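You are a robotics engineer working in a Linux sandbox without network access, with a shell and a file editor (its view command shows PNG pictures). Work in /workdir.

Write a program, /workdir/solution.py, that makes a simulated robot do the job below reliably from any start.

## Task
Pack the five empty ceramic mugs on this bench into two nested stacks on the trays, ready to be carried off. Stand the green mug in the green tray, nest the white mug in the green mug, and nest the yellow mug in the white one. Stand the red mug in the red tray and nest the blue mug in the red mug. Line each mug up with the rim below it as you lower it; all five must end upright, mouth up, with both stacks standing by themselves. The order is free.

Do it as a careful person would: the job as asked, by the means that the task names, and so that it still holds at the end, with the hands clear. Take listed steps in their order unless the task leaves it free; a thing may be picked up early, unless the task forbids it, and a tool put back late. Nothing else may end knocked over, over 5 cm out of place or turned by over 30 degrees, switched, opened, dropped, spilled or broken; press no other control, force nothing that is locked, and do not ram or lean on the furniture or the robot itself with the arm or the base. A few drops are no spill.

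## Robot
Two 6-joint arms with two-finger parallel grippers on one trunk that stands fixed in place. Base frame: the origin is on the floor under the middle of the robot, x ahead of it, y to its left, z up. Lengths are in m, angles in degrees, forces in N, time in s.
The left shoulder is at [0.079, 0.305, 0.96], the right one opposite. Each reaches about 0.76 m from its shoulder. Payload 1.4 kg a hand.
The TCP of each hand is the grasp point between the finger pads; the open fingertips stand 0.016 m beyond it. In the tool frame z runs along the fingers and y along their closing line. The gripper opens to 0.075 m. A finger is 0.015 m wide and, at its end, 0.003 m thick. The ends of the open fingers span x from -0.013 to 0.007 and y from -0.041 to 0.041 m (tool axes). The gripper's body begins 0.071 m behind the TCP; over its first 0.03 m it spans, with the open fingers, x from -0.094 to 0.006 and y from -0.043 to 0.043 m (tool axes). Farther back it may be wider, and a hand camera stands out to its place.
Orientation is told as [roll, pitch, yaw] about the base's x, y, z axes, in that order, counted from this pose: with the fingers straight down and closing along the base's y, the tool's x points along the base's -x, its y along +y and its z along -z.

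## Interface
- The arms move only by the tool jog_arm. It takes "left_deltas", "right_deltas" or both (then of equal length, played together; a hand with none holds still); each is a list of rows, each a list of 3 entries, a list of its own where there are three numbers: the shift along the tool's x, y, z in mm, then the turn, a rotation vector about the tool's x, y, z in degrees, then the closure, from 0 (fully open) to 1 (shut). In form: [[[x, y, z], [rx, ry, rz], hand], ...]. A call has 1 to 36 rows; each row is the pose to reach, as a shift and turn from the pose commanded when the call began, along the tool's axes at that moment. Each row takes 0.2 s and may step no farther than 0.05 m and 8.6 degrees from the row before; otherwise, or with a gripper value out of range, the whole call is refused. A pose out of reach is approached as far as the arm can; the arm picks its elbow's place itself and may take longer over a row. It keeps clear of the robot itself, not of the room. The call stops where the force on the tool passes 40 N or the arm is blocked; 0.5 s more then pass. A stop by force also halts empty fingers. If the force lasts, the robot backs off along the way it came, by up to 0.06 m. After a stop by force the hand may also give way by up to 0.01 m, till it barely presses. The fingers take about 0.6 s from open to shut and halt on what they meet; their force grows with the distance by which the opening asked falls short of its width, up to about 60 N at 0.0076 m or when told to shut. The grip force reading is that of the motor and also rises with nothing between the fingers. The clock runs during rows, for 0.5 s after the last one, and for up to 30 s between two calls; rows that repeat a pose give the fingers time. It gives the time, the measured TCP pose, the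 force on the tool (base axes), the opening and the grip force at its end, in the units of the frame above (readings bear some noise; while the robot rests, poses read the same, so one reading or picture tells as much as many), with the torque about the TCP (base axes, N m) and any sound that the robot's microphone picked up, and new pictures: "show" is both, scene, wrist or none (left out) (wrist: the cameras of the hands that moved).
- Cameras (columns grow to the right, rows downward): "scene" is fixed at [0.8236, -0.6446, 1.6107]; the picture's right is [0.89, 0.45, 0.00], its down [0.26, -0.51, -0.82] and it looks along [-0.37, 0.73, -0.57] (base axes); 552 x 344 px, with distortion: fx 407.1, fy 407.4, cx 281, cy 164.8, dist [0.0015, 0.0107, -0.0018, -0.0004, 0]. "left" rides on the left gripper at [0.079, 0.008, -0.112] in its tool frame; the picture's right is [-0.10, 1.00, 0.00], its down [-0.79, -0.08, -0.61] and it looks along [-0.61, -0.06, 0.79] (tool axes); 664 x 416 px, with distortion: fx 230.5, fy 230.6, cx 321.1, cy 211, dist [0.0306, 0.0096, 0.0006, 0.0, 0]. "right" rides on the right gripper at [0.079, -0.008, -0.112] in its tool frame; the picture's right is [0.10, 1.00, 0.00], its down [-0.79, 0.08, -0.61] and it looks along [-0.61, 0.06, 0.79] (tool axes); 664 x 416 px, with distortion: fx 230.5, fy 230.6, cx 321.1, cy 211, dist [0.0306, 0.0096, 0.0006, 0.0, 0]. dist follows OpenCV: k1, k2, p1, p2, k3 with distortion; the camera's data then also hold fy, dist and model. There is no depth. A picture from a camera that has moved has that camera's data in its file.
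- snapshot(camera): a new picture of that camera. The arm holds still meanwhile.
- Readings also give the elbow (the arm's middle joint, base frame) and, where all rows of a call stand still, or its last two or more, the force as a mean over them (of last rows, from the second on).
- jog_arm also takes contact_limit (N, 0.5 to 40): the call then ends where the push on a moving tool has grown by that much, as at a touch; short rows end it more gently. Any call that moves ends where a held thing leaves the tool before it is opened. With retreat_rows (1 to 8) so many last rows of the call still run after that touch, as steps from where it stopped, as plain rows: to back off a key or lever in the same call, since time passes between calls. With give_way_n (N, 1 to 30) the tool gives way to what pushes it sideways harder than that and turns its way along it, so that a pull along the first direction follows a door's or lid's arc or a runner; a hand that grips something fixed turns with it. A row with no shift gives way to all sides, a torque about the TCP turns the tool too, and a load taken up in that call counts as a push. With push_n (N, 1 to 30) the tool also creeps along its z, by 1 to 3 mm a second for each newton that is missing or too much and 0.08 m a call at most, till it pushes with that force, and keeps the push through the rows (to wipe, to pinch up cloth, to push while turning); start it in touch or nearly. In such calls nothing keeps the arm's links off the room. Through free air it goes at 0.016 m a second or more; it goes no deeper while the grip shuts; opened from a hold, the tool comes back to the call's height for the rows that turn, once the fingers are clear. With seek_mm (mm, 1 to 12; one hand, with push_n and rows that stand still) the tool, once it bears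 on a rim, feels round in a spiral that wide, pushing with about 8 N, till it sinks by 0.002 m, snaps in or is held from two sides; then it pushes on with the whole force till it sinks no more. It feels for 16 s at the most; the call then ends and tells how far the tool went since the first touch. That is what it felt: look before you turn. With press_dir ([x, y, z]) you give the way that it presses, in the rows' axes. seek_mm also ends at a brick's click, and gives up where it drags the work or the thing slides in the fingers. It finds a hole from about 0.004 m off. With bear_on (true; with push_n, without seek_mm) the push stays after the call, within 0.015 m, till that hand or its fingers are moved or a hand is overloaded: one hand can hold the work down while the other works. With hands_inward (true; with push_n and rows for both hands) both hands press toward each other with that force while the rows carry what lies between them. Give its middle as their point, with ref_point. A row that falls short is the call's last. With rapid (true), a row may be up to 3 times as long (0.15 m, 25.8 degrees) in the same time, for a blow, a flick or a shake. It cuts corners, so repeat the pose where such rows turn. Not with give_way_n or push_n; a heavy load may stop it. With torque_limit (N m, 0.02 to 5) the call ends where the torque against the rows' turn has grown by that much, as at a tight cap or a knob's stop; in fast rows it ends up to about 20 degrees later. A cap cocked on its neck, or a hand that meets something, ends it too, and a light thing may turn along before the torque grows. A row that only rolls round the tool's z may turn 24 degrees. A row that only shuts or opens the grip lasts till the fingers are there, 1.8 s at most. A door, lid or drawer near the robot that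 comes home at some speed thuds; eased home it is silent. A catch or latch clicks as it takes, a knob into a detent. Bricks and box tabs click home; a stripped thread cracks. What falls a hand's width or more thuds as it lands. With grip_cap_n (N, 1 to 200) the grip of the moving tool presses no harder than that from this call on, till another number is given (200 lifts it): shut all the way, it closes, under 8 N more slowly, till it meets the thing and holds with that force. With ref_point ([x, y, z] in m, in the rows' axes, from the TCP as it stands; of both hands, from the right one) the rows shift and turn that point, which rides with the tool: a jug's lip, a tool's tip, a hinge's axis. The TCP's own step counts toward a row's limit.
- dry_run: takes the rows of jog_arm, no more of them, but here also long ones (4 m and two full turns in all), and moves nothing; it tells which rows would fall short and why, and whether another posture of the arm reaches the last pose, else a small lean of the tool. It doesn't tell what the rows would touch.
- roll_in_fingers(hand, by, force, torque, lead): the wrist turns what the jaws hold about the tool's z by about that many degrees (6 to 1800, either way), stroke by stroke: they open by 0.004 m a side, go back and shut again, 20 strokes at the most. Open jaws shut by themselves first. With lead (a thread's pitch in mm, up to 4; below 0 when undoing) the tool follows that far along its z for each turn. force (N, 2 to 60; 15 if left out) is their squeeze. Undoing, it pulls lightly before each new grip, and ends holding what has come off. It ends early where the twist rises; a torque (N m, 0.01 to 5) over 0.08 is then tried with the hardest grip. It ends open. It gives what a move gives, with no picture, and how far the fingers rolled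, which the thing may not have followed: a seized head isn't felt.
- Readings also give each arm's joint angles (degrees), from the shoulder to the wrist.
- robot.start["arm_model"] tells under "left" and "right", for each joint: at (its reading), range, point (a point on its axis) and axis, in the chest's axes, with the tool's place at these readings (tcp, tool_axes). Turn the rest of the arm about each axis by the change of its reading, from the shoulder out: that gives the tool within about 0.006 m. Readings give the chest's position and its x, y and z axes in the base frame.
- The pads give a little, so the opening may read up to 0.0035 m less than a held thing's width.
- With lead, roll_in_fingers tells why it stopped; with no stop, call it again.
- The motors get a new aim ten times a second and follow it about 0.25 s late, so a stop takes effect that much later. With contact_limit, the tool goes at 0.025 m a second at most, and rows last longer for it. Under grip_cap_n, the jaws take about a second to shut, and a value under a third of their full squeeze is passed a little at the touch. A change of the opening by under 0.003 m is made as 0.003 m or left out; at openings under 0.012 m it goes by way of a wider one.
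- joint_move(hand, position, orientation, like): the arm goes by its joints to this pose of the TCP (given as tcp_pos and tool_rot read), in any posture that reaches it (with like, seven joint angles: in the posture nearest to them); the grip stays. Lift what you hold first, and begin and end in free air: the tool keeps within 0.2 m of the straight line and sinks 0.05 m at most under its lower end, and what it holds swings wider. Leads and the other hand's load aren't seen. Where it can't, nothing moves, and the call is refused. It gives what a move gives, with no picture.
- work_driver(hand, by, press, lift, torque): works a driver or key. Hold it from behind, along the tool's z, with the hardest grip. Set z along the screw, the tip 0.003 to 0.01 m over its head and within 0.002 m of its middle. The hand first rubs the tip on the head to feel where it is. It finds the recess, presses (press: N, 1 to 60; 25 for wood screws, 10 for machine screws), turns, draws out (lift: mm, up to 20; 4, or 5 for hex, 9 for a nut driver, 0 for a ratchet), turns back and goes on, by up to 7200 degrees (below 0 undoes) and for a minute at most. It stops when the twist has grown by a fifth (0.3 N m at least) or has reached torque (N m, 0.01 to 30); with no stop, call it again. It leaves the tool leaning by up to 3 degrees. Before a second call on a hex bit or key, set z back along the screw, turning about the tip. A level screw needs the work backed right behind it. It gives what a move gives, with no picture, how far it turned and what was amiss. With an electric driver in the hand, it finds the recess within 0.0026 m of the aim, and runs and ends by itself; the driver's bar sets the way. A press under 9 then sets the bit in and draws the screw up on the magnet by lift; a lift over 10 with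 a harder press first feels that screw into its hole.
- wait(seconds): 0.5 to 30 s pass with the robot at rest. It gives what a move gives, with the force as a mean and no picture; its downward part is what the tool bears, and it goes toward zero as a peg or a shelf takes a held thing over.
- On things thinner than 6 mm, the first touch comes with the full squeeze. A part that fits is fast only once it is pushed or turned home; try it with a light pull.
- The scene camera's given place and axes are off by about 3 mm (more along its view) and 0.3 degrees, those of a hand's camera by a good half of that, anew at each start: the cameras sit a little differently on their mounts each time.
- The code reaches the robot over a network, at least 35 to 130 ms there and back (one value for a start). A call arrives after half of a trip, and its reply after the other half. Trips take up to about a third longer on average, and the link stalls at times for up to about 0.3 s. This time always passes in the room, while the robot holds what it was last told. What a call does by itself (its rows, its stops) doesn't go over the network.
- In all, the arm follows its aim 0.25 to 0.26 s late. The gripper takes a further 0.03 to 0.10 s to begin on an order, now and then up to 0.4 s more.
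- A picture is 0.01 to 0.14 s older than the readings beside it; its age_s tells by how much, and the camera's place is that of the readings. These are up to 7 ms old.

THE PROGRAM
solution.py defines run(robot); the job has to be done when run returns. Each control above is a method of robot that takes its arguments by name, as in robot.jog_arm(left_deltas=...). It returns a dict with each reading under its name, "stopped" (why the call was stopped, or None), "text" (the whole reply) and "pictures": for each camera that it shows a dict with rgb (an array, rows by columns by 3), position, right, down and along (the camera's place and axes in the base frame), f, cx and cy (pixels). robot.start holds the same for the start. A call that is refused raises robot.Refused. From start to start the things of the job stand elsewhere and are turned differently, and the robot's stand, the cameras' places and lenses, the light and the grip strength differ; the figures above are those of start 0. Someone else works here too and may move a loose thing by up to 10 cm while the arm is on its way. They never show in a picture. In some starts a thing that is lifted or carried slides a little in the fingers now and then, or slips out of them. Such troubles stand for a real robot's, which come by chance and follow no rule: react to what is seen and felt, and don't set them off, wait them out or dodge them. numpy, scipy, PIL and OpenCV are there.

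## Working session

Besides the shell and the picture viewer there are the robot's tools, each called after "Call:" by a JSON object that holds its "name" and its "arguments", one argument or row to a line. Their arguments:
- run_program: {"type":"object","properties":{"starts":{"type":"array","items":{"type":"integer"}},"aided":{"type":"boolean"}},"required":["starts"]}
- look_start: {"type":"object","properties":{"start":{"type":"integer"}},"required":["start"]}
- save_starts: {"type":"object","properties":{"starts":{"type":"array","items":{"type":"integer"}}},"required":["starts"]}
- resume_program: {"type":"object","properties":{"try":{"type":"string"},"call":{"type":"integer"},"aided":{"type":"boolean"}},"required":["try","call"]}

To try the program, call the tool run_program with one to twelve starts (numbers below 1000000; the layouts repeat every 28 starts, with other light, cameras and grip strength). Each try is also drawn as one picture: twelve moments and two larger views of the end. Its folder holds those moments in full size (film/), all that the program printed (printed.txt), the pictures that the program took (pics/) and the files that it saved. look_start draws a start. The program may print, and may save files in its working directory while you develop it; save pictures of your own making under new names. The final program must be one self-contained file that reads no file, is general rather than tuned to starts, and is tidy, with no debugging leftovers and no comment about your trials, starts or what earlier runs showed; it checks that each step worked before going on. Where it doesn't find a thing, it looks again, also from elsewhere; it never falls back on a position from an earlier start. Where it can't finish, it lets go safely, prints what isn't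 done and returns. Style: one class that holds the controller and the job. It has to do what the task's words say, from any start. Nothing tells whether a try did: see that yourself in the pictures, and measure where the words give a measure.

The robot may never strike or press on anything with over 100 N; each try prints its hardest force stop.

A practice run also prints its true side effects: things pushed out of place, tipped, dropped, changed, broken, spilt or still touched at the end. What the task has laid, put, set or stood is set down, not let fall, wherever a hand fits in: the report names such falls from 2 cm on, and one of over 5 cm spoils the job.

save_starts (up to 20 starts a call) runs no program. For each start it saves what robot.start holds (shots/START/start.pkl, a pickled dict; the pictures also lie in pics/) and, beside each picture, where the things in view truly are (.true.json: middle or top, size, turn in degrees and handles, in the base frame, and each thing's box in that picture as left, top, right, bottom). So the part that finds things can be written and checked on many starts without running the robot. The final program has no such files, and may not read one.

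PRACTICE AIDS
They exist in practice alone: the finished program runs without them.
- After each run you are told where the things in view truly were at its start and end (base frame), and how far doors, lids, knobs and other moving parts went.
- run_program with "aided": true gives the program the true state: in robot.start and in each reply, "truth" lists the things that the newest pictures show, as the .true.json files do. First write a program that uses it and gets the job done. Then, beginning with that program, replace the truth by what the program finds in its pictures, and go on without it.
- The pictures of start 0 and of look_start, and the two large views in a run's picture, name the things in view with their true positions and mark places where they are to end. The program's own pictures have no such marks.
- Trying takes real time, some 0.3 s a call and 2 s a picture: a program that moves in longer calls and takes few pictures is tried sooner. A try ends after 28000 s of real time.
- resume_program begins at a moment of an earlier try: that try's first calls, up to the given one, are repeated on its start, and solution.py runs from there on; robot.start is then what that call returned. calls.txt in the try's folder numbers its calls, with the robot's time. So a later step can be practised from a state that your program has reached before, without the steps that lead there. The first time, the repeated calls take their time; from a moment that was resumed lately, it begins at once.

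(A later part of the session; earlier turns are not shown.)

```bash
cd /workdir && cat src/c_packer.py
```

```text
# ---------------------------------------------------------------- grasps and paths

def handle_grasp(pitch):
    """The tool's pose in a mug's axes when it holds the handle."""
    return pitched([0.069, 0, 0.065], 180, pitch)


def rim_grasp(azimuth, side, pitch):
    """The tool's pose in a mug's axes when it pinches the wall at the mug's left or right."""
    position = 0.037 * toward(azimuth + 90 * side) - 0.007 * toward(azimuth) + 0.088 * UP
    return pitched(position, azimuth, pitch)


def bar_grasp(pose, flip, pitch):
    """The tool's poses with its tips astride the outer bar of a lying mug's handle."""
    bar = to_world(pose, HANDLE)[4]
    tips = np.array([*bar[:2], max(bar[2] - 0.008, BENCH)])
    return pitched(tips, heading(pose[:3, 2]) + flip, pitch) @ frame([0.003, 0, -FINGER[0, 0]])


def eased(count):
    return (1 - np.cos(np.pi * np.arange(1, count + 1) / count)) / 2


def line(start, goal, step):
    """Poses along a straight line, slow at both ends."""
    way, angle = distance(start, goal)
    shares = eased(2 + int(max(way, angle / 220) / step))
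    return frame(origin(start) + shares[:, None] * (origin(goal) - origin(start)),
                 turn(turn_vector(goal[:3, :3] @ start[:3, :3].T), shares) @ start[:3, :3])


def routes(arm, ends, low):
    """Paths between two tool poses that rise, draw back, swing and come in; with a mug in the hand
    they may first go a part of the way at the low height. A path is a row of stations: angle and
    radius from the arm's base, height, and share of the twist. Also gives a function that turns
    stations into poses."""
    outward = origin(ends) - arm.base
    angles, radii, heights = heading(outward), length(outward[:, :2]), origin(ends)[:, 2]
    axes = turn(UP, -angles) @ ends[:, :3, :3]
    twist = turn_vector(axes[1] @ axes[0].T)

    def poses(stations):
        angle, radius, height, share = np.moveaxis(stations, -1, 0)
        position = arm.base * [1, 1, 0] + radius[..., None] * toward(angle) + height[..., None] * UP
        return frame(position, turn(UP, angle) @ turn(twist, share) @ axes[0])

    first, last = zip(angles, radii, heights, (0, 1))
    vias = [(np.interp(swing, (0, 1), angles), np.interp(stretch, (0, 1), radii),
             max(low, heights[0]), (swing + stretch) / 2)
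            for swing, stretch in product((0, 0.25, 0.5, 0.75), repeat=2) if arm.held]
    paths = set()
    for via, height, rise, early in product([first] + vias[1:], BENCH + CRUISE_HEIGHTS, (0, 1),
                                            (0,) if arm.held else (0, 0.5)):
        angle, radius, level, share = via
        top = np.maximum([level, heights[1]], max(height, rise * max(level, heights[1])))
        for limit in (1, 0.5, 0.43, 0.36) if via is first else (1,):
            paths.add((first, via, (angle, radius, top[0] if rise else level, share),
                       (angle, min(radius, limit), top[0], share + early),
                       (angles[1], min(radii[1], limit), top[1], 1 - early),
                       (angles[1], radii[1], top[1] if rise else heights[1], 1), last))
    return np.array(sorted(paths)), poses


def make_route(path, legs, poses):
    """A path by its length: the marks of its stations, its poses anywhere, and a close track."""
    marks = np.r_[0, np.cumsum(legs + 1e-9)]

    def along(spots):
        return poses(np.stack([np.interp(spots, marks, row) for row in path.T], 1))

    spots = np.linspace(0, marks[-1], 3 + int(marks[-1] / 0.012))
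    return Record(marks=marks, along=along, spots=spots, track=along(spots))


def crowding(room):
    """The cost of having only so much room; too little is ruled out."""
    return np.where(room > 0.007, 3e4 * np.maximum(0.028 - room, 0) ** 2, np.inf)


# ---------------------------------------------------------------- the controller and the job

class MugPacker:
    """Looks, plans and moves both arms till the stacks stand. A step that fails raises a
    RuntimeError; the job then puts down what it holds, looks again and tries anew."""

    def __init__(self, robot):
        self.robot, self.readings = robot, dict(robot.start)
        self.setbacks = (RuntimeError, ValueError, robot.Refused)
        self.arms, self.mugs, self.trays = {}, {}, {}
        for name, colours in STACKS.items():
            arm = make_arm(name, robot.start['arm_model'][name], robot.start['chest position'])
            arm.bias = np.zeros(6)  # true joint angles less their readings
            arm.held, arm.grip, arm.by_handle = None, np.eye(4), False  # grip: mug in tool's axes
            arm.opening, arm.load = OPEN, 0.0  # load: the share of a mug's weight that it bears
            self.arms[name] = arm
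            self.adopt_reading(arm)
            arm.doubt, arm.seen_at = leeway(0.012, 0.012, 3, 3), arm.command
            below = self.trays[colours[0]] = Record(
                name=colours[0] + ' tray', colour=colours[0], is_mug=False, probes=tray_probes,
                outline=tray_outline, hub=np.zeros(3), pose=None)
            for level, colour in enumerate(colours):
                below = self.mugs[colour] = Record(
                    name=colour + ' mug', colour=colour, is_mug=True, probes=mug_probes,
                    outline=mug_outline, hub=MUG_HUB, pose=None, arm=arm, below=below, level=level,
                    placed=False, fallen=False, turns=0, failures=0, votes=0.0)
        # The white mug is sought last, when the pale insides of the others are known.
        self.things = [*self.trays.values(), *(self.mugs[colour] for colour in PAINTS)]
        self.scene_pose = None
        self.front, self.brink, self.machine, self.spots = 1.0, 0.0, np.ones(2), None

    # ------------------------------------------------------------ moving

    def other(self, arm):
        return self.arms['left' if arm.name == 'right' else 'right']

    def reading(self, arm):
        angles = Rotation.from_euler('xyz', self.readings[arm.name + '_tool_rot'], degrees=True)
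        return frame(self.readings[arm.name + '_tcp_pos'], angles.as_matrix() @ DOWNWARD)

    def joints(self, arm):
        return solve(arm, self.reading(arm)) + arm.bias

    def hand(self, arm):
        return tool_pose(arm, self.joints(arm))

    def aim(self, arm):
        return tool_pose(arm, arm.wanted + arm.bias)

    def width(self, arm):
        return self.readings[arm.name + '_gripper_width']

    def grips(self, arm):
        return arm.held is not None and self.width(arm) > 0.002

    def droop(self, arm, joints):
        return sag(arm, joints, to_world(arm.grip, MUG_MIDDLE[None] + 0.004 * X)[0])

    def adopt_reading(self, arm):
        """Takes the measured pose as the wanted one."""
        arm.wanted, arm.trim = solve(arm, self.reading(arm)), np.zeros(6)
        arm.command = arm.wanted - arm.load * self.droop(arm, arm.wanted)

    def regain(self, arm):
        """Commands a known pose after a stop, since rows count from the commanded one."""
        self.adopt_reading(arm)
        pose = tool_pose(arm, arm.command)
        angles = Rotation.from_matrix(pose[:3, :3] @ DOWNWARD).as_euler('xyz', degrees=True)
        self.readings.update(self.robot.joint_move(
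            hand=arm.name, position=origin(pose).tolist(), orientation=angles.tolist(),
            like=self.readings[arm.name + '_joint angles']))

    def jog(self, arm, commands):
        steps = np.linalg.inv(tool_pose(arm, arm.command)) @ tool_pose(arm, np.array(commands))
        deltas = [[(1000 * origin(step)).tolist(), turn_vector(step[:3, :3]).tolist(),
                   1 - arm.opening / FULL_OPENING] for step in steps]
        reply = self.robot.jog_arm(**{arm.name + '_deltas': deltas})
        self.readings.update(reply)
        arm.command = commands[-1]
        slipped = arm.held and not self.grips(arm)
        if slipped:
            arm.load = 0.0
        if slipped or reply['stopped']:
            self.regain(arm)
            raise RuntimeError('it has slipped out of the fingers' if slipped else reply['stopped'])

    def play(self, arm, joints, load=None):
        """Runs through true joint angles, making up for the sag as the load goes to a new value.

        An arm that ends a call far from its command counts as blocked. So the last row of each
        call eases the joints that have been lifting, by less than their friction holds.
        """
        loads = np.linspace(arm.load, arm.load if load is None else load, len(joints) + 1)[1:, None]
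        wanted = joints - arm.bias
        trims = arm.trim * (loads / arm.load if arm.load else np.ones_like(loads))
        commands = list(wanted - loads * self.droop(arm, wanted) - trims)
        arm.wanted, arm.load, arm.trim = wanted[-1], loads[-1, 0], trims[-1]
        while commands:
            rows, last = [arm.command], arm.command
            while commands and len(rows) < 32:
                command = commands.pop(0)
                way, angle = distance(tool_pose(arm, rows[-1]), tool_pose(arm, command))
                count = 1 + int(max(way / 0.045, angle / 7.8))
                rows += list(np.linspace(rows[-1], command, count + 1)[1:])
                last = np.clip(last, command, command + arm.load * FRICTION)
            self.jog(arm, rows[1:] + [last])

    def slide(self, arm, goal, step=0.015):
        self.play(arm, solve(arm, line(self.aim(arm), goal, step)))

    def learn(self, arm, miss):
        """Notes that the joints rest by so much off the wanted angles, to make up for it later."""
        arm.trim, arm.wanted = arm.trim + miss, arm.wanted + miss

    def reach(self, arm, goal):
        """Goes straight to a pose, then makes up what the joints' friction has kept from it."""
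        self.slide(arm, goal, 0.012)
        for _ in range(3):
            miss, _ = distance(self.hand(arm), goal)
            if miss > 0.03:
                raise RuntimeError('something holds the hand back')
            if miss < 0.002:
                break
            self.learn(arm, self.joints(arm) - solve(arm, goal))
            self.slide(arm, goal, 0.006)

    def sink(self, arm, goal):
        """Comes down onto a pose with every joint on the same side of its friction each time, so
        that the miss of one descent tells the correction for the next. It goes gently, since a
        jerk turns a mug in the fingers."""
        joints = solve(arm, goal)
        lead = solve(arm, shifted(goal, 0.015 * UP)) - joints
        sides = np.where(abs(lead) > 0.15, np.sign(lead), [1, 1, 1, 1, -1, 1])
        top = joints + sides * np.maximum(abs(lead), 1.2)
        for _ in range(4):
            start, gain = arm.wanted + arm.bias, 0.65 if abs(arm.trim).max() > 0.1 else 1
            self.play(arm, np.vstack([start + eased(8)[:, None] * (top - start),
                                      top + eased(9)[:, None] * (joints - top)]))
            self.learn(arm, gain * (self.joints(arm) - joints))
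            offset = origin(self.hand(arm) @ arm.grip) - origin(goal @ arm.grip)
            if length(offset * [1, 1, 0.2]) < 0.0009:
                break

    def hold_still(self, arm, rows, load=None):
        self.play(arm, np.tile(arm.wanted + arm.bias, (rows, 1)), load)

    def set_fingers(self, arm, opening):
        arm.opening = opening
        self.hold_still(arm, 3)

    def peril(self, arm, poses):
        """The cost of carrying a mug at these poses: it should keep low and away from the edge."""
        x, _, z = np.moveaxis(origin(poses @ arm.grip), -1, 0)
        drop = np.maximum(z - BENCH - CARRY_HEIGHT, 0) * (1 + 2 * ramp(x - self.brink, 0.16, 0))
        return 17 * drop + 250 * np.maximum(self.brink + 0.02 - x, 0)

    def best_route(self, arm, goal):
        """The best of many paths to a pose: short, clear of things, and safe for a held mug."""
        ends = np.array([self.aim(arm), goal])
        low = BENCH + CARRY_HEIGHT + origin(ends[0])[2] - origin(ends[0] @ arm.grip)[2]
        paths, poses = routes(arm, ends, low)
        ways, turns = distance(poses(paths[:, :-1]), poses(paths[:, 1:]))
        legs = np.maximum(ways, turns / 220)
        costs = 10 * legs.sum(1)
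        for share in (0.1, 0.3, 0.5, 0.7, 0.9) if arm.held else ():
            stations = paths[:, :-1] + share * np.diff(paths, axis=1)
            costs += 2 * (legs * self.peril(arm, poses(stations))).sum(1)
        least, best = min(0.02, self.room(arm, ends).min()), Record(cost=np.inf)
        for index in np.argsort(costs):
            if costs[index] > best.cost:
                break
            route = make_route(paths[index], legs[index], poses)
            if slack(arm, route.track).min() < min(0, slack(arm, ends).min()) - 0.5:
                continue
            room = self.room(arm, route.track)
            route.cost = (costs[index] + 400 * (least - min(room.min(), least))
                          + 10 * np.maximum(0.035 - room, 0).sum())
            if room.min() > min(least, 0.01) - 0.003 and route.cost < best.cost:
                best = route
        if not np.isfinite(best.cost):
            raise RuntimeError('there is no free path')
        return best

    def travel(self, arm, goal, wary=False):
        """Goes to a pose, and tells whether it went all the way. If wary, it halts short of
        anything that the held mug would meet if it had slid down in the fingers."""
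        route = self.best_route(arm, goal)
        marks = route.marks
        if wary:
            skins = to_world(route.track @ arm.grip, MUG_SKIN) - SLIDES[:, None, None, None] * UP
            meets = self.gaps(skins, ['bench', arm.held.name]).min((0, 2)) < 0.008
            halts = route.spots[:-1][meets[1:] & ~meets[:-1]]
            marks = np.minimum(marks, min(halts[halts > 0.02], default=np.inf))
        step = 0.012 if arm.held else 0.026
        spots = [start + leg * eased(2 + int(leg / step))
                 for start, leg in zip(marks, np.diff(marks)) if leg > 1e-4]
        arm.trim = np.zeros(6)
        self.play(arm, solve(arm, route.along(np.concatenate([[0], *spots]))))
        return marks[-1] == route.marks[-1]

    # ------------------------------------------------------------ room

    def gaps(self, points, ignore=()):
        """How far the points are from the furniture, the trays and the mugs."""
        x, y, z = np.moveaxis(points, -1, 0)
        gaps = [outside(self.machine[0] - x, self.machine[1] - y, z - BENCH - MACHINE_HEIGHT)]
        if 'bench' not in ignore:
            gaps += [outside(self.front - x, z - BENCH), outside(x - 0.19, z - 0.9)]
        gaps += [gap_to_walls(tray.pose, points) for tray in self.trays.values()
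                 if tray.pose is not None]
        for mug in self.mugs.values():
            if mug.name not in ignore and mug.pose is not None:
                gaps += [gap_to_body(mug.pose, points), gap_to_handle(mug.pose, points)]
        return np.minimum.reduce(gaps)

    def mug_room(self, mug, poses):
        """The room round a mug at these poses, leaving out what it would stand on."""
        ignore = ['bench', mug.name]
        if mug.level and origin(poses)[..., 2].min() > BENCH + MUG_HEIGHT / 2:
            ignore.append(mug.below.name)
        return self.gaps(to_world(poses, MUG_SKIN), ignore).min(-1)

    def room(self, arm, poses, ignore=()):
        """The room round an arm, and round what it holds unless that is ignored, at these poses."""
        laden = arm.held and arm.held.name not in ignore
        centres, radii = arm_skin(arm, solve(arm, poses), self.width(arm) if laden else OPEN)
        if laden:
            ignore = [*ignore, arm.held.name]
            centres = np.concatenate([centres, to_world(poses @ arm.grip, MUG_SKIN)], -2)
            radii = np.r_[radii, np.zeros(len(MUG_SKIN))]
        room = (self.gaps(centres, ignore) - radii).min(-1)
        for rod in rods(self.other(arm), self.joints(self.other(arm))):
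            gaps = gap_to_rod(*rod, centres[..., ::3, :]) - radii[::3]
            room = np.minimum(room, gaps.min(-1) - 0.03)
        camera = to_world(poses, CAMERA[None])[..., 0, :]
        return np.minimum(room, length((camera - arm.base)[..., :2]) - 0.11)

    def effort(self, arm, poses, ignore=(), rise=0.02):
        """The cost of working at these tool poses and a little above; infinite if impossible."""
        spare = np.minimum(slack(arm, poses), slack(arm, shifted(poses, rise * UP)))
        swing = abs(solve(arm, poses)[..., 4])
        able = spare > 0
        costs = np.where(able, 0.08 * np.maximum(10 - spare, 0) ** 2 + (swing / 40) ** 2, np.inf)
        if able.any():
            costs[able] += crowding(self.room(arm, poses[able], ignore))
        return costs

    def doorways(self, arm, mug, poses, by_handle, axis=UP):
        """For each grasp, the best pose to come from or to draw back to, and its cost."""
        back = -unit(poses[..., :3, 2] * [1, 1, 0])
        ways = [0.02 * back + 0.045 * UP, 0.045 * back + 0.005 * UP]
        doors = np.array([shifted(poses, way) for way in (ways if by_handle else [0.047 * axis])])
        costs = self.effort(arm, doors, [mug.name], 0)
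        return doors[costs.argmin(0), np.arange(len(poses))], costs.min(0)

    def grasp_costs(self, arm, mug, poses, by_handle, axis=UP):
        costs = self.effort(arm, poses, [mug.name], 0.035 if by_handle else 0.03)
        able = np.isfinite(costs)
        if able.any():
            costs[able] += self.doorways(arm, mug, poses[able], by_handle, axis)[1] / 2
        return costs

    # ------------------------------------------------------------ planning

    def tray_spots(self, mug):
        """Spots in the tray, and their costs: near its middle, but within reach for the top mug."""
        x, y = grid(np.arange(-0.056, 0.057, 0.007), np.arange(-0.021, 0.022, 0.007))
        spots = to_world(mug.below.pose, np.stack([x, y, np.full_like(x, TRAY_FLOOR)], 1))
        top = (len(STACKS[mug.arm.name]) - 1) * (MUG_HEIGHT - SEAT_DEPTH) + 0.035
        pitches = np.arange(60, 89.0)
        tops = upright(spots + top * UP, heading(mug.arm.base - spots))[:, None]
        needed = np.where(slack(mug.arm, tops @ handle_grasp(pitches)) > 4, pitches, 150).min(1)
        return spots, 100 * np.hypot(x, y) + 0.6 * (needed - 60)

    def plan_placing(self, mug, grasps):
        """For each grasp, the best pose of the mug in its place, and the cost."""
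        arm = mug.arm
        if mug.level:
            spots, costs = seat_in(mug.below.pose)[None], np.zeros(1)
        else:
            spots, costs = self.tray_spots(mug)
        index, swerve = grid(np.arange(len(spots)), np.arange(-48, 49, 6))
        targets = upright(spots[index], heading(arm.base - spots[index]) + swerve)
        costs = costs[index] + crowding(self.mug_room(mug, targets) + 0.002) / 3
        results = []
        for grasp in grasps:
            rough = np.where(slack(arm, shifted(targets @ grasp, 0.035 * UP)) > 0, costs, np.inf)
            few = np.argsort(rough + (swerve / 40) ** 2)[:60]
            few = np.union1d(few, np.argsort(rough)[:60])
            totals = rough[few] + self.grasp_costs(arm, mug, targets[few] @ grasp, True)
            results.append((targets[few[totals.argmin()]], totals.min()))
        return [np.array(column) for column in zip(*results)]

    def bench_costs(self, mug, goals):
        """The cost of standing a mug at these poses on the bench, outside the trays."""
        spots = origin(goals)
        costs = crowding(self.mug_room(mug, goals) - 0.005) + 15 * length(spots - origin(mug.pose))
        for tray in self.trays.values():
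            costs[in_tray(tray.pose, spots)] = np.inf
        return np.where(spots[:, 0] > self.brink, costs, np.inf)

    def plan_turn(self, arm, mug, grasps, later):
        """A rim grasp, and a pose on the bench at which the mug offers its handle to its arm."""
        spots = np.vstack([origin(mug.pose) * [1, 1, 0] + BENCH * UP,
                           self.spots[length(self.spots - origin(mug.pose)) < 0.3]])
        index, swerve = grid(np.arange(len(spots)), np.arange(-180, 180, 15))
        goals = upright(spots[index], heading(mug.arm.base - spots[index]) + swerve)
        costs = self.bench_costs(mug, goals)
        afterwards = 60 + abs(swerve) / 4 + 60 * length(spots[index] - mug.arm.base)
        offered = np.isfinite(costs) & (abs(swerve) <= 60)
        for choice in np.argsort(later)[:2]:
            direct = self.grasp_costs(mug.arm, mug, goals[offered] @ grasps[choice], True)
            direct += later[choice] - later.min()
            afterwards[offered] = np.minimum(afterwards[offered], direct)
        costs = costs + afterwards
        goals, costs = goals[np.isfinite(costs)], costs[np.isfinite(costs)]

        azimuth, side, pitch = grid(np.arange(-180, 180, 10), (-1, 1), np.arange(15, 56, 10))
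        beside_handle = abs(wrap(azimuth + 90 * side)) >= 40
        pinches = rim_grasp(azimuth, side, pitch)[beside_handle]
        picking = (self.grasp_costs(arm, mug, mug.pose @ pinches, False, mug.pose[:3, 2])
                   + ((pitch[beside_handle] - 28) / 15) ** 2)
        pinches, picking = pinches[np.isfinite(picking)], picking[np.isfinite(picking)]
        if not len(pinches) or not len(goals):
            return None
        poses = goals[:, None] @ pinches
        totals = np.where(slack(arm, poses) > 2, costs[:, None] + picking, np.inf)
        totals += (solve(arm, poses)[..., 4] / 40) ** 2
        goal, pinch = np.unravel_index(np.argsort(totals, None)[:400], totals.shape)
        totals = totals[goal, pinch] + self.grasp_costs(arm, mug, poses[goal, pinch], False)
        best = totals.argmin()
        if not np.isfinite(totals[best]):
            return None
        return Record(arm=arm, grasp=pinches[pinch[best]], goal=goals[goal[best]], by_handle=False)

    def plan(self, mug):
        """A mug's next carry: by the handle to its place if that is easy, or else a turn."""
        pitches = np.arange(45, 86, 5)
        grasps = handle_grasp(pitches)
        goals, later = self.plan_placing(mug, grasps)
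        later = later + ((pitches - 57) / 8) ** 2
        if not np.isfinite(later).any():
            raise RuntimeError('its place cannot be reached')
        totals = later + self.grasp_costs(mug.arm, mug, mug.pose @ grasps, True)
        best = totals.argmin()
        if totals[best] > later.min() + 22 + 20 * mug.turns:
            for arm in (mug.arm, self.other(mug.arm)):
                plan = self.plan_turn(arm, mug, grasps, later)
                if plan:
                    return plan
        if not np.isfinite(totals[best]):
            return None
        return Record(arm=mug.arm, grasp=grasps[best], goal=goals[best], by_handle=True)

    def plan_swivel(self, arm, mug):
        """A grasp on a lying mug's handle, and a turn on the bench that brings its mouth round."""
        middle = upright(middle_of(mug.pose), heading(mug.pose[:3, 2]))
        goals = scatter(middle, (0.071, 0.071), 0.035, np.arange(-120, 121, 20))
        away = origin(goals) - mug.arm.base
        costs = (np.maximum(115 - abs(wrap(yaw_of(goals) - heading(away))), 0) / 2
                 + 100 * np.maximum(length(away[:, :2]) - 0.5, 0) + 30 * distance(middle, goals)[0])
        costs[origin(goals)[:, 0] < min(self.brink + 0.03, origin(middle)[0])] = np.inf
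        flip, pitch = grid((0, 180), np.arange(0, 51, 10))
        pinches, least = bar_grasp(mug.pose, flip, pitch), self.mug_room(mug, mug.pose[None])[0]
        best = Record(cost=np.inf)
        for goal, cost in sorted(zip(goals, costs), key=lambda pair: pair[1]):
            if cost >= best.cost:
                break
            moves = line(middle, goal, 0.04) @ np.linalg.inv(middle)
            room = self.mug_room(mug, moves @ mug.pose).min()
            if room > min(least, 0.008) - 0.003:
                poses = shifted(moves[:, None] @ pinches, 0.024 * UP)
                totals = (cost + self.effort(arm, poses, [mug.name], 0.05).max(0)
                          + ((pitch - 18) / 12) ** 2 + 400 * max(0.02 - room, 0))
                if totals.min() < best.cost:
                    best = Record(cost=totals.min(), arm=arm, flip=flip[totals.argmin()],
                                  pitch=pitch[totals.argmin()], middle=middle, goal=goal)
        return best
```

```bash
cd /workdir && cat src/d_look.py
```

```text
    # ------------------------------------------------------------ looking

    def view(self, camera):
        """A new picture, with the camera where it is believed to be and the robot masked out."""
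        view = make_view(self.robot.snapshot(camera=camera)['pictures'][camera])
        view.arm = self.arms.get(camera)
        if view.arm:
            view.mount = np.linalg.inv(self.reading(view.arm)) @ view.pose
            view.pose = self.hand(view.arm) @ view.mount
            change = ramp(abs(self.joints(view.arm) - view.arm.seen_at).max(), -15, 50)
            view.leeway = np.hypot(view.arm.doubt, change * leeway(0.005, 0.005, 1.2, 1.2))
        elif self.scene_pose is None:
            view.leeway = leeway(0.003, 0.003, 0.3, 0.3)
        else:
            view.pose, view.leeway = self.scene_pose, leeway(1e-5)
        ball = unit(np.array([way for way in product((-1, 0, 1), repeat=3) if any(way)], float))
        for arm in self.arms.values():
            hand = self.hand(arm)
            for finger in finger_corners(self.width(arm), FINGER):
                cover(view, to_world(hand, finger[:2].reshape(-1, 3)))
                cover(view, to_world(hand, finger[1:].reshape(-1, 3)))
            cover(view, to_world(hand, PALM))
            for start, end, radius in rods(arm, self.joints(arm)) if arm is not view.arm else ():
                cover(view, np.vstack([start + radius * ball, end + radius * ball]))
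        return view

    def hidden(self, view, points, thing):
        """Which of a thing's points the other things hide from a camera."""
        sight = (origin(view.pose) - points)[..., None, :]
        ways = np.minimum(np.geomspace(0.001, 0.5, 28), length(sight))[..., None]
        return self.gaps(points[..., None, :] + ways * unit(sight), [thing.name]).min(-1) < -0.001

    def known(self):
        return [thing for thing in self.things if thing.pose is not None]

    def holder(self, thing):
        return next((arm for arm in self.arms.values() if arm.held is thing), None)

    def stands(self, mug):
        """Whether a mug stands level on the bench or in a tray."""
        return (not self.holder(mug) and tilt_of(mug.pose) < 0.1
                and origin(mug.pose)[2] < BENCH + 0.01)

    def freedom(self, thing, way):
        """The leeway of a thing that may have moved by about that far."""
        if not thing.is_mug:
            return leeway(way / 2, spin=300 * way)
        if self.stands(thing):
            return leeway(way)
        return leeway(way, way / (8 if thing.placed else 1), 800 * way, 800 * way)

    def suggest(self, views, thing, families, count=3):
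        """The poses at which the colours speak for a thing more than where it is thought to be."""
        others = [other for other in self.known() if other is not thing]
        for view in views:
            discount(view, others)
        for poses in families:
            scores = match(views, thing, poses) - (0.15 if thing.is_mug else 0.4)
            for other in others:
                if thing.is_mug and other.is_mug:
                    scores[length(middle_of(poses) - middle_of(other.pose)) < 0.06] = 0
            for pose in likeliest(poses, scores, count):
                if thing.pose is not None and surprise(thing, pose) < 0.2:
                    break
                yield pose

    def anywhere(self, thing):
        """Sets of poses at which to seek a thing; a fallen mug may lie, or lean in another."""
        if not thing.is_mug:
            return [scatter(frame([0.65, 0, BENCH]), (0.2, 0.45), 0.012, np.arange(-90, 90, 10))]
        families = [scatter(frame([0.55, 0, BENCH]), (0.23, 0.7), 0.008)]
        if thing.fallen:
            lying = frame([0.6, 0, BENCH + FOOT_RADIUS], turn(Y, 89))
            families.append(scatter(lying, (0.3, 0.7), 0.012, np.arange(0, 360, 20)))
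            seats = [seat_in(mug.pose) for mug in self.known() if mug.is_mug and mug is not thing]
            if seats:
                families.append(np.concatenate([leanings(frame(seat), 0.005) for seat in seats]))
        return families

    def mishaps(self, thing):
        """Sets of poses that a thing may have got into: by a slide in the fingers, by being moved,
        or by tipping."""
        arm = self.holder(thing)
        if thing.pose is None:
            return self.anywhere(thing)
        if arm:
            hand, (ahead, down) = self.hand(arm), grid(*[np.arange(-0.024, 0.025, 0.006)] * 2)
            return [tipped(thing.pose, origin(hand), np.arange(-80, 81, 4)[:, None] * hand[:3, 1],
                           ahead[:, None] * hand[:3, 2] + down[:, None] * hand[:3, 0])]
        if not thing.is_mug:
            return [scatter(thing.pose, (0.121, 0.121), 0.012, np.arange(-30, 31, 10))]
        moves = scatter(thing.pose, (0.121, 0.121), 0.008)
        if thing.fallen:
            return [moves, leanings(thing.pose, 0.01), *self.anywhere(thing)]
        return [moves if self.stands(thing) else leanings(thing.pose, 0.005)]

    def realign(self, view):
        """Turns a hand's camera, and the mug in that hand, to where the colours speak for it."""
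        held = view.arm.held
        pose = register(view, [thing for thing in self.known() if thing is not held], 4)
        if held:
            held.pose = pose @ np.linalg.inv(view.pose) @ held.pose
        view.pose, view.leeway = pose, 2 * view.leeway

    def weigh(self, views, alternatives, trust):
        """Fits all that is known to the pictures. For a hand's camera or a thing that fits badly it
        tries other poses, and takes one if the gain outweighs the trust in what was expected."""
        parts = views + self.things

        def state():
            return [dict(vars(part)) for part in parts]

        def restore(saved):
            for part, values in zip(parts, saved):
                vars(part).update(values)

        def attempt():
            nonlocal best, start, outcome
            trial = state()
            rating = fit_edges(views, self.known(), self.hidden) - trust * sum(
                surprise(thing, pose) * (1 if thing.is_mug else 0.25) for thing, pose in expected)
            if rating > best + 4:
                best, start, outcome = rating, trial, state()
            restore(outcome)

        start = state()
        best, outcome = fit_edges(views, self.known(), self.hidden), state()
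        expected = [(thing, thing.pose) for thing in self.known()]
        for view in views[1:]:
            if not shows(view, 0.4):
                restore(start)
                self.realign(view)
                attempt()
        for thing in self.things:
            if not trust or not shows(thing, 0.64):
                restore(start)
                for pose in list(self.suggest(views, thing, alternatives(thing))):
                    restore(start)
                    thing.pose = pose
                    thing.leeway = self.freedom(thing, 0.008)
                    attempt()
                restore(outcome)

    def observe(self, views):
        """Brings all that is known up to date: the things, the arms' postures and the grips."""
        before = {}
        for thing in self.known():
            arm = self.holder(thing)
            if arm:
                thing.pose = self.hand(arm) @ arm.grip
            way = min(length(origin(self.hand(arm)) - pivot(thing)) for arm in self.arms.values())
            drift = self.freedom(thing, 0.002 if way < 0.17 else 0.0004)
            thing.leeway = np.minimum(np.hypot(thing.leeway, drift), self.freedom(thing, 0.008))
            before[thing.name] = pivot(thing)
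        self.weigh(views, self.mishaps, 35)
        for view in views[1:]:
            self.calibrate(view)
        for mug in [thing for thing in self.known() if thing.is_mug]:
            arm = self.holder(mug)
            if arm:
                arm.grip = np.linalg.inv(self.hand(arm)) @ mug.pose
            elif length(pivot(mug) - before.get(mug.name, 0)) > 0.015:
                mug.votes = 0.0
                self.find_handle(views, mug)

    def find_handle(self, views, mug):
        """Spins a mug about its own axis to where this and earlier pictures show its handle.
        The handle's shape also tells which end of a lying mug is the mouth."""
        def count(pose):
            return sum(handle_votes(view, mug, pose, self.hidden) for view in views)

        votes = 0.75 * mug.votes + count(mug.pose)
        reverse = mug.pose @ frame(MUG_HEIGHT * UP, turn(X, 180))
        if lies(mug) and count(reverse).max() > votes.max() + 0.2:
            mug.pose, votes = reverse, count(reverse)
        best = sum(np.roll(votes, k) * (4 - abs(k)) for k in range(-3, 4)).argmax()
        mug.pose, mug.votes = mug.pose @ upright(np.zeros(3), SPINS[best]), np.roll(votes, -best)

    def calibrate(self, view):
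        """Works out an arm's true posture from where its camera's picture shows it to be."""
        arm, seen = view.arm, view.pose @ np.linalg.inv(view.mount)
        for _ in range(2):
            poses = tool_pose(arm, self.joints(arm) + 0.01 * np.eye(7, 6))
            turns = turn_vector(seen[:3, :3] @ np.swapaxes(poses[:, :3, :3], 1, 2))
            misses = np.hstack([1000 * (origin(seen) - origin(poses)), 4 * turns])
            slopes = (misses[6] - misses[:6]).T / 0.01
            arm.bias = arm.bias + np.linalg.solve(slopes.T @ slopes + 0.5 * np.eye(6),
                                                  slopes.T @ misses[6] - 0.1 * arm.bias)
        arm.doubt, arm.seen_at = view.leeway, self.joints(arm)

    def look(self, mug, *arms):
        """Looks with the scene camera and these hands, above all at this mug."""
        views = [self.view(camera) for camera in ('scene', *(arm.name for arm in arms))]
        self.observe(views)
        if not self.holder(mug):
            if not shows(mug, 0.15):
                raise RuntimeError('it is not where it was')
            self.find_handle(views, mug)

    def watch(self, arm, mug):
        """Brings an idle hand to where its camera sees a mug and its seat from the side."""
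        azimuth, way, height = grid(np.arange(-120, 121, 10), (0.29, 0.35, 0.42, 0.5),
                                    (0.06, 0.1, 0.14))
        seat = seat_in(mug.below.pose)
        target = seat - 0.06 * toward(azimuth)
        eyes = seat - way[:, None] * toward(azimuth) + height[:, None] * UP
        poses = pitched(eyes, azimuth, 72 - np.degrees(height / way)) @ frame(-CAMERA)
        sights = eyes + np.linspace(0, 1, 12)[:, None, None] * (target - eyes)
        sideways = np.maximum(abs(np.sin(np.radians(azimuth - yaw_of(mug.pose)))), 0.1)
        costs = (40 * way / sideways + 20 * height + self.effort(arm, poses)
                 + 400 * np.maximum(0.02 - self.gaps(sights).min(0), 0))
        costs[self.room(arm, poses) < 0.025] = np.inf
        if np.isfinite(costs).any():
            self.travel(arm, poses[costs.argmin()])

    def map_bench(self, views):
        """Finds the bench's front edge and the corner of the machine at its back left."""
        xs, ys = np.arange(0.25, 0.9, 0.01), np.arange(-0.5, 0.8, 0.01)
        x, y = grid(xs, ys)
        cells = np.stack([x, y, np.full_like(x, BENCH + 0.002)], 1).reshape(len(xs), len(ys), 3)
        taken = np.zeros(cells.shape[:2], bool)
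        for tray in self.trays.values():
            taken |= in_tray(tray.pose, cells)
        feet = np.array([origin(mug.pose) for mug in self.mugs.values()])
        between = (ys > feet[:, 1].min()) & (ys < feet[:, 1].max())
        rows, free = 0.1, 2.0 * taken - 0.3
        for view in views:
            pixels, seen = probe(view, cells)
            seen &= ~taken & ~self.hidden(view, cells, Record(name='bench'))
            wood, light = sample(view.maps['wood'], pixels), sample(view.rgb, pixels)[..., 0]
            rows = rows + ((wood - 0.75) * seen)[:, between].sum(1)
            if view.arm and (seen * wood > 0.5).any():
                # The machine's glossy face mirrors the wood, but darkly.
                usual = np.median(light[seen * wood > 0.5])
                free += seen * (2 * wood * ramp(light / usual, 0.5, 0.7) - 1)
        self.front = min(xs[np.cumsum(rows).argmin()], feet[:, 0].min() - 0.06)
        free[xs < self.front + 0.05] = 1
        corners = free[::-1, ::-1].cumsum(0).cumsum(1)[::-1, ::-1]
        corners[:, ys < origin(self.trays['green'].pose)[1]] = np.inf
        row, column = np.unravel_index(corners.argmin(), corners.shape)
        self.machine = np.array([xs[row], ys[column]])
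        self.brink = feet[:, 0].min() - 0.01  # no mug is put nearer to the edge than this
        x, y = grid(self.brink + np.array([0.02, 0.055, 0.09, 0.13, 0.17]),
                    np.arange(feet[:, 1].min(), feet[:, 1].max() + 0.01, 0.04))
        self.spots = np.stack([x, y, np.full_like(x, BENCH)], 1)

    def outlook(self, arm, azimuth=0):
        """A pose above the bench's front from which the hand's camera overlooks it."""
        position = arm.base * [1, 1, 0] + 0.29 * toward(azimuth) + (BENCH + 0.25) * UP
        return pitched(position, azimuth, 32)

    def overlook(self, swerve):
        """Pictures from all three cameras, with both hands raised and turned out by that much."""
        for arm in self.arms.values():
            goal = self.outlook(arm, swerve * np.sign(arm.base[1]))
            if self.spots is None:
                rise = max(0, BENCH + 0.11 - origin(self.aim(arm))[2])
                self.slide(arm, shifted(self.aim(arm), rise * UP), 0.03)
                self.slide(arm, goal, 0.026)
            else:
                self.travel(arm, goal)
        return [self.view(camera) for camera in ('scene', *self.arms)]

    def survey(self):
        """Finds all things and measures how the cameras truly stand."""
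        doubtful = self.things
        for swerve in SWERVES:
            scene, *wrists = views = self.overlook(swerve)
            for thing in doubtful:
                thing.pose = None
            for thing in doubtful:
                for thing.pose in self.suggest([scene], thing, self.anywhere(thing), 1):
                    thing.leeway = self.freedom(thing, 0.02)
            for view in wrists:
                view.pose = register(view, self.known(), 7)
            self.weigh(views, self.anywhere, 0)
            doubtful = [thing for thing in self.things
                        if not shows(thing, 0.5 if thing.colour == 'white' else 0.35)]
            if not doubtful:
                break
        if not all(shows(thing, 0.15) for thing in self.things):
            raise RuntimeError('not all mugs and trays are to be seen')
        for view in wrists:
            self.calibrate(view)
        self.scene_pose = scene.pose
        self.map_bench(views)
        for mug in self.mugs.values():
            self.find_handle(views, mug)

    def review(self):
        """Checks with both hands clear where the mugs are, and seeks any that has gone."""
        mugs = self.mugs.values()
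        for swerve in SWERVES:
            views = self.overlook(swerve)
            self.observe(views)
            bearing = [mug.below.name for mug in mugs if mug.placed and shows(mug, 0.25)]
            for mug in mugs:
                if mug.name not in bearing and not shows(mug, 0.15 if mug.placed else 0.25):
                    mug.pose, mug.fallen = None, True
            fallen = [mug for mug in mugs if mug.fallen]
            if fallen:
                self.observe(views)
            if all(shows(mug, 0.55) for mug in fallen):
                break
        for mug in mugs:
            if mug.fallen and not shows(mug, 0.35):
                mug.pose = None
            mug.placed = mug.placed and self.in_place(mug)
```

```bash
cd /workdir && cat src/e_job.py; cat dev/hook_log.py
```

```text
    # ------------------------------------------------------------ handling

    def rest(self, arm):
        if distance(self.aim(arm), self.outlook(arm))[0] > 0.04:
            self.travel(arm, self.outlook(arm))

    def tool_for(self, arm, pose, height=0.0):
        """The tool's pose that brings the held mug to a pose, or that high above it."""
        return shifted(pose, height * UP) @ np.linalg.inv(arm.grip)

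    def doorway(self, arm, mug, grasp, by_handle):
        doors, _ = self.doorways(arm, mug, grasp[None], by_handle, mug.pose[:3, 2])
        return doors[0]

    def draw_back(self, arm, mug, by_handle):
        self.set_fingers(arm, OPEN)
        arm.held = None
        self.slide(arm, self.doorway(arm, mug, self.aim(arm), by_handle), 0.01)

    def approach(self, mug):
        """Brings the open fingers round the mug, following it if it is moved; gives the plan."""
        for _ in range(5):
            plan = self.plan(mug)
            if not plan:
                raise RuntimeError('there is no room to take it')
            arm, expected = plan.arm, mug.pose
            self.rest(self.other(arm))
            self.travel(arm, self.doorway(arm, mug, expected @ plan.grasp, plan.by_handle))
            self.look(mug, arm)
            way, angle = distance(expected, mug.pose)
            expected = mug.pose
            cost = self.effort(arm, (expected @ plan.grasp)[None], [mug.name])[0]
            if way > 0.012 or angle > 12 or not np.isfinite(cost):
                continue
            self.reach(arm, expected @ plan.grasp)
            self.look(mug, arm)
            way, angle = distance(self.hand(arm), mug.pose @ plan.grasp)
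            if way < 0.012 and angle < 15:
                if way > 0.004:
                    self.reach(arm, mug.pose @ plan.grasp)
                return plan
            self.draw_back(arm, mug, plan.by_handle)
        raise RuntimeError('the hand does not get to it')

    def lift(self, arm, height):
        poses = line(self.aim(arm), shifted(self.aim(arm), height * UP), 0.006)
        self.play(arm, solve(arm, poses), 1.0)

    def pick(self, mug, plan):
        arm = plan.arm
        self.set_fingers(arm, 0.0)
        least, most = (0.009, 0.017) if plan.by_handle else (0.002, 0.011)
        if not least < self.width(arm) < most:
            self.draw_back(arm, mug, plan.by_handle)
            raise RuntimeError('the fingers did not close on it')
        arm.held, arm.by_handle, mug.placed = mug, plan.by_handle, False
        arm.grip = np.linalg.inv(self.hand(arm)) @ mug.pose
        self.lift(arm, 0.025)
        self.look(mug, arm)

    def lower(self, arm, depth):
        """Lowers the held mug onto what lies that far below it, and lets that take its weight."""
        self.slide(arm, shifted(self.aim(arm), -(depth + 0.002) * UP), 0.004)
        self.hold_still(arm, 7, 0.0)

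    def let_go(self, arm):
        mug = arm.held
        self.draw_back(arm, mug, arm.by_handle)
        mug.leeway, mug.votes = self.freedom(mug, 0.005), 0.5 * np.exp(-0.5 * (SPINS / 20) ** 2)
        mug.fallen = False
        return mug

    def set_down(self, arm, goal):
        self.reach(arm, self.tool_for(arm, goal, 0.008))
        self.lower(arm, origin(self.hand(arm) @ arm.grip)[2] - origin(goal)[2] + 0.002)
        foot = np.minimum(origin(goal), [np.inf, np.inf, BENCH + TRAY_FLOOR])
        arm.held.pose = upright(foot, yaw_of(goal))
        self.look(self.let_go(arm), arm)

    def put_aside(self, arm):
        """Stands a held mug on a free spot of the bench, as upright as the hand can bring it."""
        mug = arm.held
        spots = np.vstack([origin(mug.pose) * [1, 1, 0] + BENCH * UP, self.spots])
        index, yaw, lean = grid(np.arange(len(spots)), np.arange(0, 360, 20), np.arange(-28, 29, 7))
        feet = spots[index] + FOOT_RADIUS * np.sin(np.radians(abs(lean)))[:, None] * UP
        goals = upright(feet, yaw) @ frame(axes=turn(arm.grip[1, :3], lean))
        able = slack(arm, self.tool_for(arm, goals)) > 0
        goals, lean = goals[able], lean[able]
        swerve = wrap(yaw_of(goals) - heading(mug.arm.base - origin(goals)))
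        costs = self.bench_costs(mug, goals) + (lean / 4) ** 2 + np.minimum(abs(swerve) / 15, 4)
        goals, costs = goals[np.isfinite(costs)], costs[np.isfinite(costs)]
        costs += self.grasp_costs(arm, mug, self.tool_for(arm, goals), arm.by_handle)
        if not np.isfinite(costs).any():
            raise RuntimeError('there is no free spot for it')
        self.travel(arm, self.tool_for(arm, goals[costs.argmin()], 0.025))
        self.set_down(arm, goals[costs.argmin()])

    def swivel(self, mug):
        """Turns a lying mug round on the bench, so that a hand can get at its rim."""
        plans = [self.plan_swivel(arm, mug) for arm in self.arms.values()]
        plan = min(plans, key=lambda plan: plan.cost)
        if not np.isfinite(plan.cost):
            raise RuntimeError('it lies where no hand can turn it')
        arm = plan.arm
        self.rest(self.other(arm))
        self.travel(arm, shifted(bar_grasp(mug.pose, plan.flip, plan.pitch), 0.09 * UP))
        self.set_fingers(arm, NARROW)
        for height in (0.045, 0.022, 0.008):
            self.look(mug, arm)
            goal = shifted(bar_grasp(mug.pose, plan.flip, plan.pitch), height * UP)
            if length((origin(goal) - origin(self.aim(arm)))[:2]) > 0.025 or not lies(mug):
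                raise RuntimeError('it is not where it was')
            self.reach(arm, goal)
        self.slide(arm, shifted(goal, -0.009 * UP), 0.004)
        self.set_fingers(arm, 0.0)
        held = 0.005 < self.width(arm) < 0.018
        if held:
            moves = line(plan.middle, plan.goal, 0.012) @ np.linalg.inv(plan.middle)
            self.slide(arm, shifted(self.aim(arm), 0.003 * UP))
            self.play(arm, solve(arm, moves @ self.aim(arm)))
            mug.pose, mug.leeway = moves[-1] @ mug.pose, self.freedom(mug, 0.008)
        self.set_fingers(arm, NARROW)
        self.slide(arm, shifted(self.aim(arm), 0.09 * UP))
        self.set_fingers(arm, OPEN)
        if not held:
            raise RuntimeError('the fingers did not close on its handle')
        self.look(mug, arm)

    def carry(self, arm, find_goal, height):
        """Brings the held mug above its goal, anew if it slides or the goal is moved on the way."""
        goal = find_goal()
        for leg in range(7):
            arrived = self.travel(arm, self.tool_for(arm, goal, height), wary=leg < 3)
            self.look(arm.held, arm)
            goal = find_goal()
            miss = origin(arm.held.pose) - origin(goal) - height * UP
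            if (arrived and length(miss[:2]) < 0.02 and abs(miss[2]) < 0.028
                    and tilt_of(arm.held.pose) < 8):
                return goal
        raise RuntimeError('it does not hold still in the fingers')

    def bench_goal(self, arm, goal):
        effort = self.effort(arm, self.tool_for(arm, goal[None]), [arm.held.name])
        if not np.isfinite(effort + crowding(self.mug_room(arm.held, goal[None])))[0]:
            raise RuntimeError('it cannot be set down as planned')
        return goal

    def place_goal(self, arm):
        below = arm.held.below
        if not (self.in_place(below) if below.is_mug else shows(below, 0.2)):
            raise RuntimeError(f'the {below.name} has left its place')
        goals, costs = self.plan_placing(arm.held, np.linalg.inv(arm.grip)[None])
        if not np.isfinite(costs[0]):
            raise RuntimeError('it cannot be brought to its place as it is held')
        return goals[0]

    def fits(self, mug, beside, above, lean):
        """Whether a mug is within so much of its seat and of standing upright."""
        miss = origin(mug.pose) - origin(nested(mug, yaw_of(mug.pose)))
        return length(miss[:2]) < beside and -0.02 < miss[2] < above and tilt_of(mug.pose) < lean

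    def in_place(self, mug):
        if mug.pose is None:
            return False
        if mug.level:
            return mug.below.placed and self.fits(mug, 0.007, 0.006, 6.5)
        return self.stands(mug) and in_tray(mug.below.pose, origin(mug.pose), FOOT_RADIUS)

    def line_up(self, arm, yaw):
        """Hovers the held mug just above the rim below it; tells whether it came to be centred."""
        mug = arm.held
        for gap in [0.018] + 5 * [0.006]:
            self.sink(arm, self.tool_for(arm, nested(mug, yaw), SEAT_DEPTH + gap))
            self.look(mug, arm, self.other(arm))
            if not self.in_place(mug.below) or not self.fits(mug, 0.02, 0.04, 8):
                return False
            if self.fits(mug, 0.0012, SEAT_DEPTH + 0.011, 2):
                break
        return self.fits(mug, 0.003, SEAT_DEPTH + 0.013, 4)

    def nest(self, arm):
        """Lowers the held mug into the one below, and lets go once it is seen to sit in it."""
        mug, arms = arm.held, (arm, self.other(arm))
        for attempt in range(4):
            goal = self.carry(arm, lambda: self.place_goal(arm), 0.03)
            if not attempt:
                self.watch(self.other(arm), mug)
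                self.look(mug, *arms)
            if self.line_up(arm, yaw_of(goal)):
                self.lower(arm, (origin(mug.pose) - seat_in(mug.below.pose))[2])
                self.look(mug, *arms)
                if self.fits(mug, 0.0028 + attempt / 5000, (2 * mug.level + attempt - 1) / 1000, 4):
                    self.look(self.let_go(arm), *arms)
                    return
            self.lift(arm, 0.025)
            self.look(mug, *arms)
        raise RuntimeError('it does not sink into the mug below')

    def settle(self, mug):
        """Notes a mug as placed if it is, and then takes its height from its seat."""
        if not self.in_place(mug) or tilt_of(mug.pose) > 4 + mug.failures / 2:
            raise RuntimeError('it has not stayed upright in its place')
        mug.placed = True
        if mug.level:
            mug.pose = shifted(mug.pose, (seat_in(mug.below.pose) - origin(mug.pose)) * UP)

    # ------------------------------------------------------------ the job

    def advance(self, mug):
        """Carries a mug once: into its place, to where it offers its handle, or out of the way."""
        if lies(mug) and not self.plan(mug):
            self.swivel(mug)
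        plan = self.approach(mug)
        arm = plan.arm
        self.pick(mug, plan)
        if not plan.by_handle:
            self.set_down(arm, self.carry(arm, lambda: self.bench_goal(arm, plan.goal), 0.025))
            mug.turns += 1
        elif not mug.level:
            self.set_down(arm, self.carry(arm, lambda: self.place_goal(arm), 0.045))
            self.settle(mug)
        elif mug.below.placed:
            self.nest(arm)
            self.settle(mug)
        else:
            self.put_aside(arm)

    def empty_hand(self, arm):
        """Frees a hand after a setback. If no spot can be reached, the mug goes straight down."""
        mug = arm.held
        for _ in range(3):
            if self.grips(arm):
                try:
                    self.lift(arm, 0.02)
                    self.look(mug, arm)
                    self.put_aside(arm)
                except self.setbacks as setback:
                    print(f'Setback in putting the {mug.name} aside: {setback}')
        if self.grips(arm):
            depths = np.arange(0, 0.4, 0.002)
            skins = to_world(shifted(self.hand(arm) @ arm.grip, -depths[:, None] * UP), MUG_SKIN)
            self.lower(arm, depths[(self.gaps(skins, [mug.name]).min(-1) < 0).argmax()])
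            self.let_go(arm)
        elif arm.held:
            # It has slipped out. The hand keeps clear of where it is likely to have landed.
            last = self.hand(arm) @ arm.grip
            mug.pose = upright(origin(last) * [1, 1, 0] + BENCH * UP, yaw_of(last))
            self.draw_back(arm, mug, False)
            self.rest(arm)
            mug.pose, mug.fallen = None, True
        elif arm.opening != OPEN:
            self.set_fingers(arm, OPEN)

    def next_mug(self):
        """The lowest mug of a stack that is not in its place, or one that has to come off it first.
        Of the two stacks, the one that has failed less comes first."""
        due = []
        for name in ('right', 'left'):
            mugs = [self.mugs[colour] for colour in STACKS[name] if not self.mugs[colour].placed]
            mugs = list(takewhile(lambda mug: mug.pose is not None, mugs))
            while len(mugs) > 1 and self.fits(mugs[1], 0.04, 0.04, 90):
                mugs.pop(0)
            if mugs and mugs[0].failures < MOST_FAILURES:
                due.append(mugs[0])
        return min(due, key=lambda mug: mug.failures, default=None)

    def pack(self):
        """Works till a look with both hands clear shows nothing more that can be done."""
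        went_well = True
        for step in range(MOST_STEPS + 1):
            mug = None
            try:
                if not went_well or not self.next_mug() or step == MOST_STEPS:
                    for arm in self.arms.values():
                        self.empty_hand(arm)
                    self.review()
                mug = self.next_mug()
                if not mug or step == MOST_STEPS:
                    return
                self.advance(mug)
                went_well = True
            except self.setbacks as setback:
                print(f'Setback with the {mug.name if mug else "hands"}: {setback}')
                went_well = False
                if mug:
                    mug.failures += 1

    def run(self):
        try:
            self.survey()
        except self.setbacks as setback:
            print('Nothing is done:', setback)
            return
        self.pack()
        undone = [mug.name for mug in self.mugs.values() if not mug.placed]
        print('Not in place: ' + ', '.join(undone) if undone else 'Both stacks stand.')


def run(robot):
    MugPacker(robot).run()


# ---- development logging
import pickle,copy,traceback,time as _t
np.set_printoptions(precision=1,suppress=True,linewidth=200)
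LOG=open('log.txt','w'); LOOKS=[]; STATE=Record(clock=0,n=0,reps=[],depth=0,pics=0)
def say(*a): print(*a,file=LOG,flush=True)
class Spy:
    def __init__(s,r): s.r=r; s.start=r.start; s.Refused=r.Refused
    def __getattr__(s,k):
        def call(**kw):
            rep=getattr(s.r,k)(**kw); STATE.n+=1; STATE.clock=rep.get('clock')
            if k=='snapshot': STATE.reps.append((STATE.n,kw['camera'],{**rep,'_readings':{a:b for a,b in STATE.P.readings.items() if a not in('pictures','text','truth')},'pictures':{c:{a:b for a,b in p.items() if a!='rgb'} for c,p in rep['pictures'].items()}}))
            if rep.get('stopped'): say('   STOP',STATE.n,rep['stopped'])
            return rep
        return call
def true_mugs(reps):
    return [t for n,c,r in reps for t in r.get('truth',[]) if t['name']=='mug']
def wrap_method(name,brief=None):
    f=getattr(MugPacker,name)
    def g(self,*a,**k):
        say(f'{STATE.n:3} '+' '*STATE.depth+name,brief(self,*a) if brief else ''); STATE.depth+=1
        try: return f(self,*a,**k)
        except RuntimeError as e: say('    '+' '*STATE.depth+'! '+name,e); raise
        finally: STATE.depth-=1
    setattr(MugPacker,name,g)
def wrap_look(name):
    f=getattr(MugPacker,name)
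    def g(self,*a,**k):
        before=pickle.dumps({k:v for k,v in plain(self).items()}); STATE.reps=[]; old={c:m.pose for c,m in self.mugs.items()}; t=_t.process_time()
        try: return f(self,*a,**k)
        finally:
            args=[getattr(x,'colour',None) or getattr(x,'name',None) or x for x in a]
            LOOKS.append(dict(name=name,args=args,before=before,after=pickle.dumps(plain(self)),reps=STATE.reps))
            s=f'{STATE.n:3} '+' '*STATE.depth+f'{name}#{len(LOOKS)-1} {_t.process_time()-t:.0f}s'
            for c,m in self.mugs.items():
                if m.pose is not None and old[c] is not None:
                    w,an=distance(old[c],m.pose)
                    if w>.003 or an>5: s+=f' {c}~{1000*w:.0f}mm/{an:.0f}°'
            if name!='look': s+=' '+' '.join(f'{c[0]}{m.found:.0f}/{m.in_view}'+'P'*bool(m.placed)+('F%.0f'%tilt_of(m.pose))*m.fallen if m.pose is not None else c+'?' for c,m in self.mugs.items())
            for arm in self.arms.values():
                if arm.held: m=arm.held; s+=f' held w{1000*self.width(arm):.1f} tilt{tilt_of(m.pose):.1f} z{1000*(origin(m.pose)[2]-BENCH):.0f} e{m.found:.0f}/{m.in_view} pitch{180-tilt_of(np.linalg.inv(arm.grip)):.0f}'
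            for m in self.mugs.values():
                if m.level and not m.placed and m.pose is not None and m.below.pose is not None and length(origin(m.pose)-seat_in(m.below.pose))<.05: s+=f' {m.colour}-seat {1000*(origin(m.pose)-seat_in(m.below.pose))} t{tilt_of(m.pose):.1f}'
            say(s)
    setattr(MugPacker,name,g)
def plain(self):
    D={k:v for k,v in vars(self).items() if k not in('robot','readings','setbacks') and not callable(v)}
    D['readings']={k:v for k,v in self.readings.items() if k not in('pictures','text','truth')}
    D=copy.deepcopy(D)
    for t in D['things']: t.probes=t.probes.__name__; t.outline=t.outline.__name__
    return D
for n in('look','survey','review'): wrap_look(n)
wrap_method('advance',lambda s,m:m.colour)
wrap_method('pick',lambda s,m,p:f"{p.arm.name} {'handle' if p.by_handle else 'rim'} pitch {180-tilt_of(p.grasp):.0f} at {origin(m.pose)[:2]*100} yaw {yaw_of(m.pose):.0f} to {origin(p.goal)[:2]*100} yaw {yaw_of(p.goal):.0f}")
for n in('set_down','put_aside','nest','lower','let_go','watch','empty_hand','swivel'):
    if hasattr(MugPacker,n): wrap_method(n)
def run(robot):
    t=_t.time(); c=_t.process_time()
    STATE.P=MugPacker(Spy(robot))
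    try: STATE.P.run()
    except Exception: say(traceback.format_exc()[-700:]); print(traceback.format_exc()[-150:])
    finally: say('end',STATE.n,STATE.clock,f'{_t.time()-t:.0f}s cpu {_t.process_time()-c:.0f}s'); pickle.dump(LOOKS,open('looks.pkl','wb'))
```

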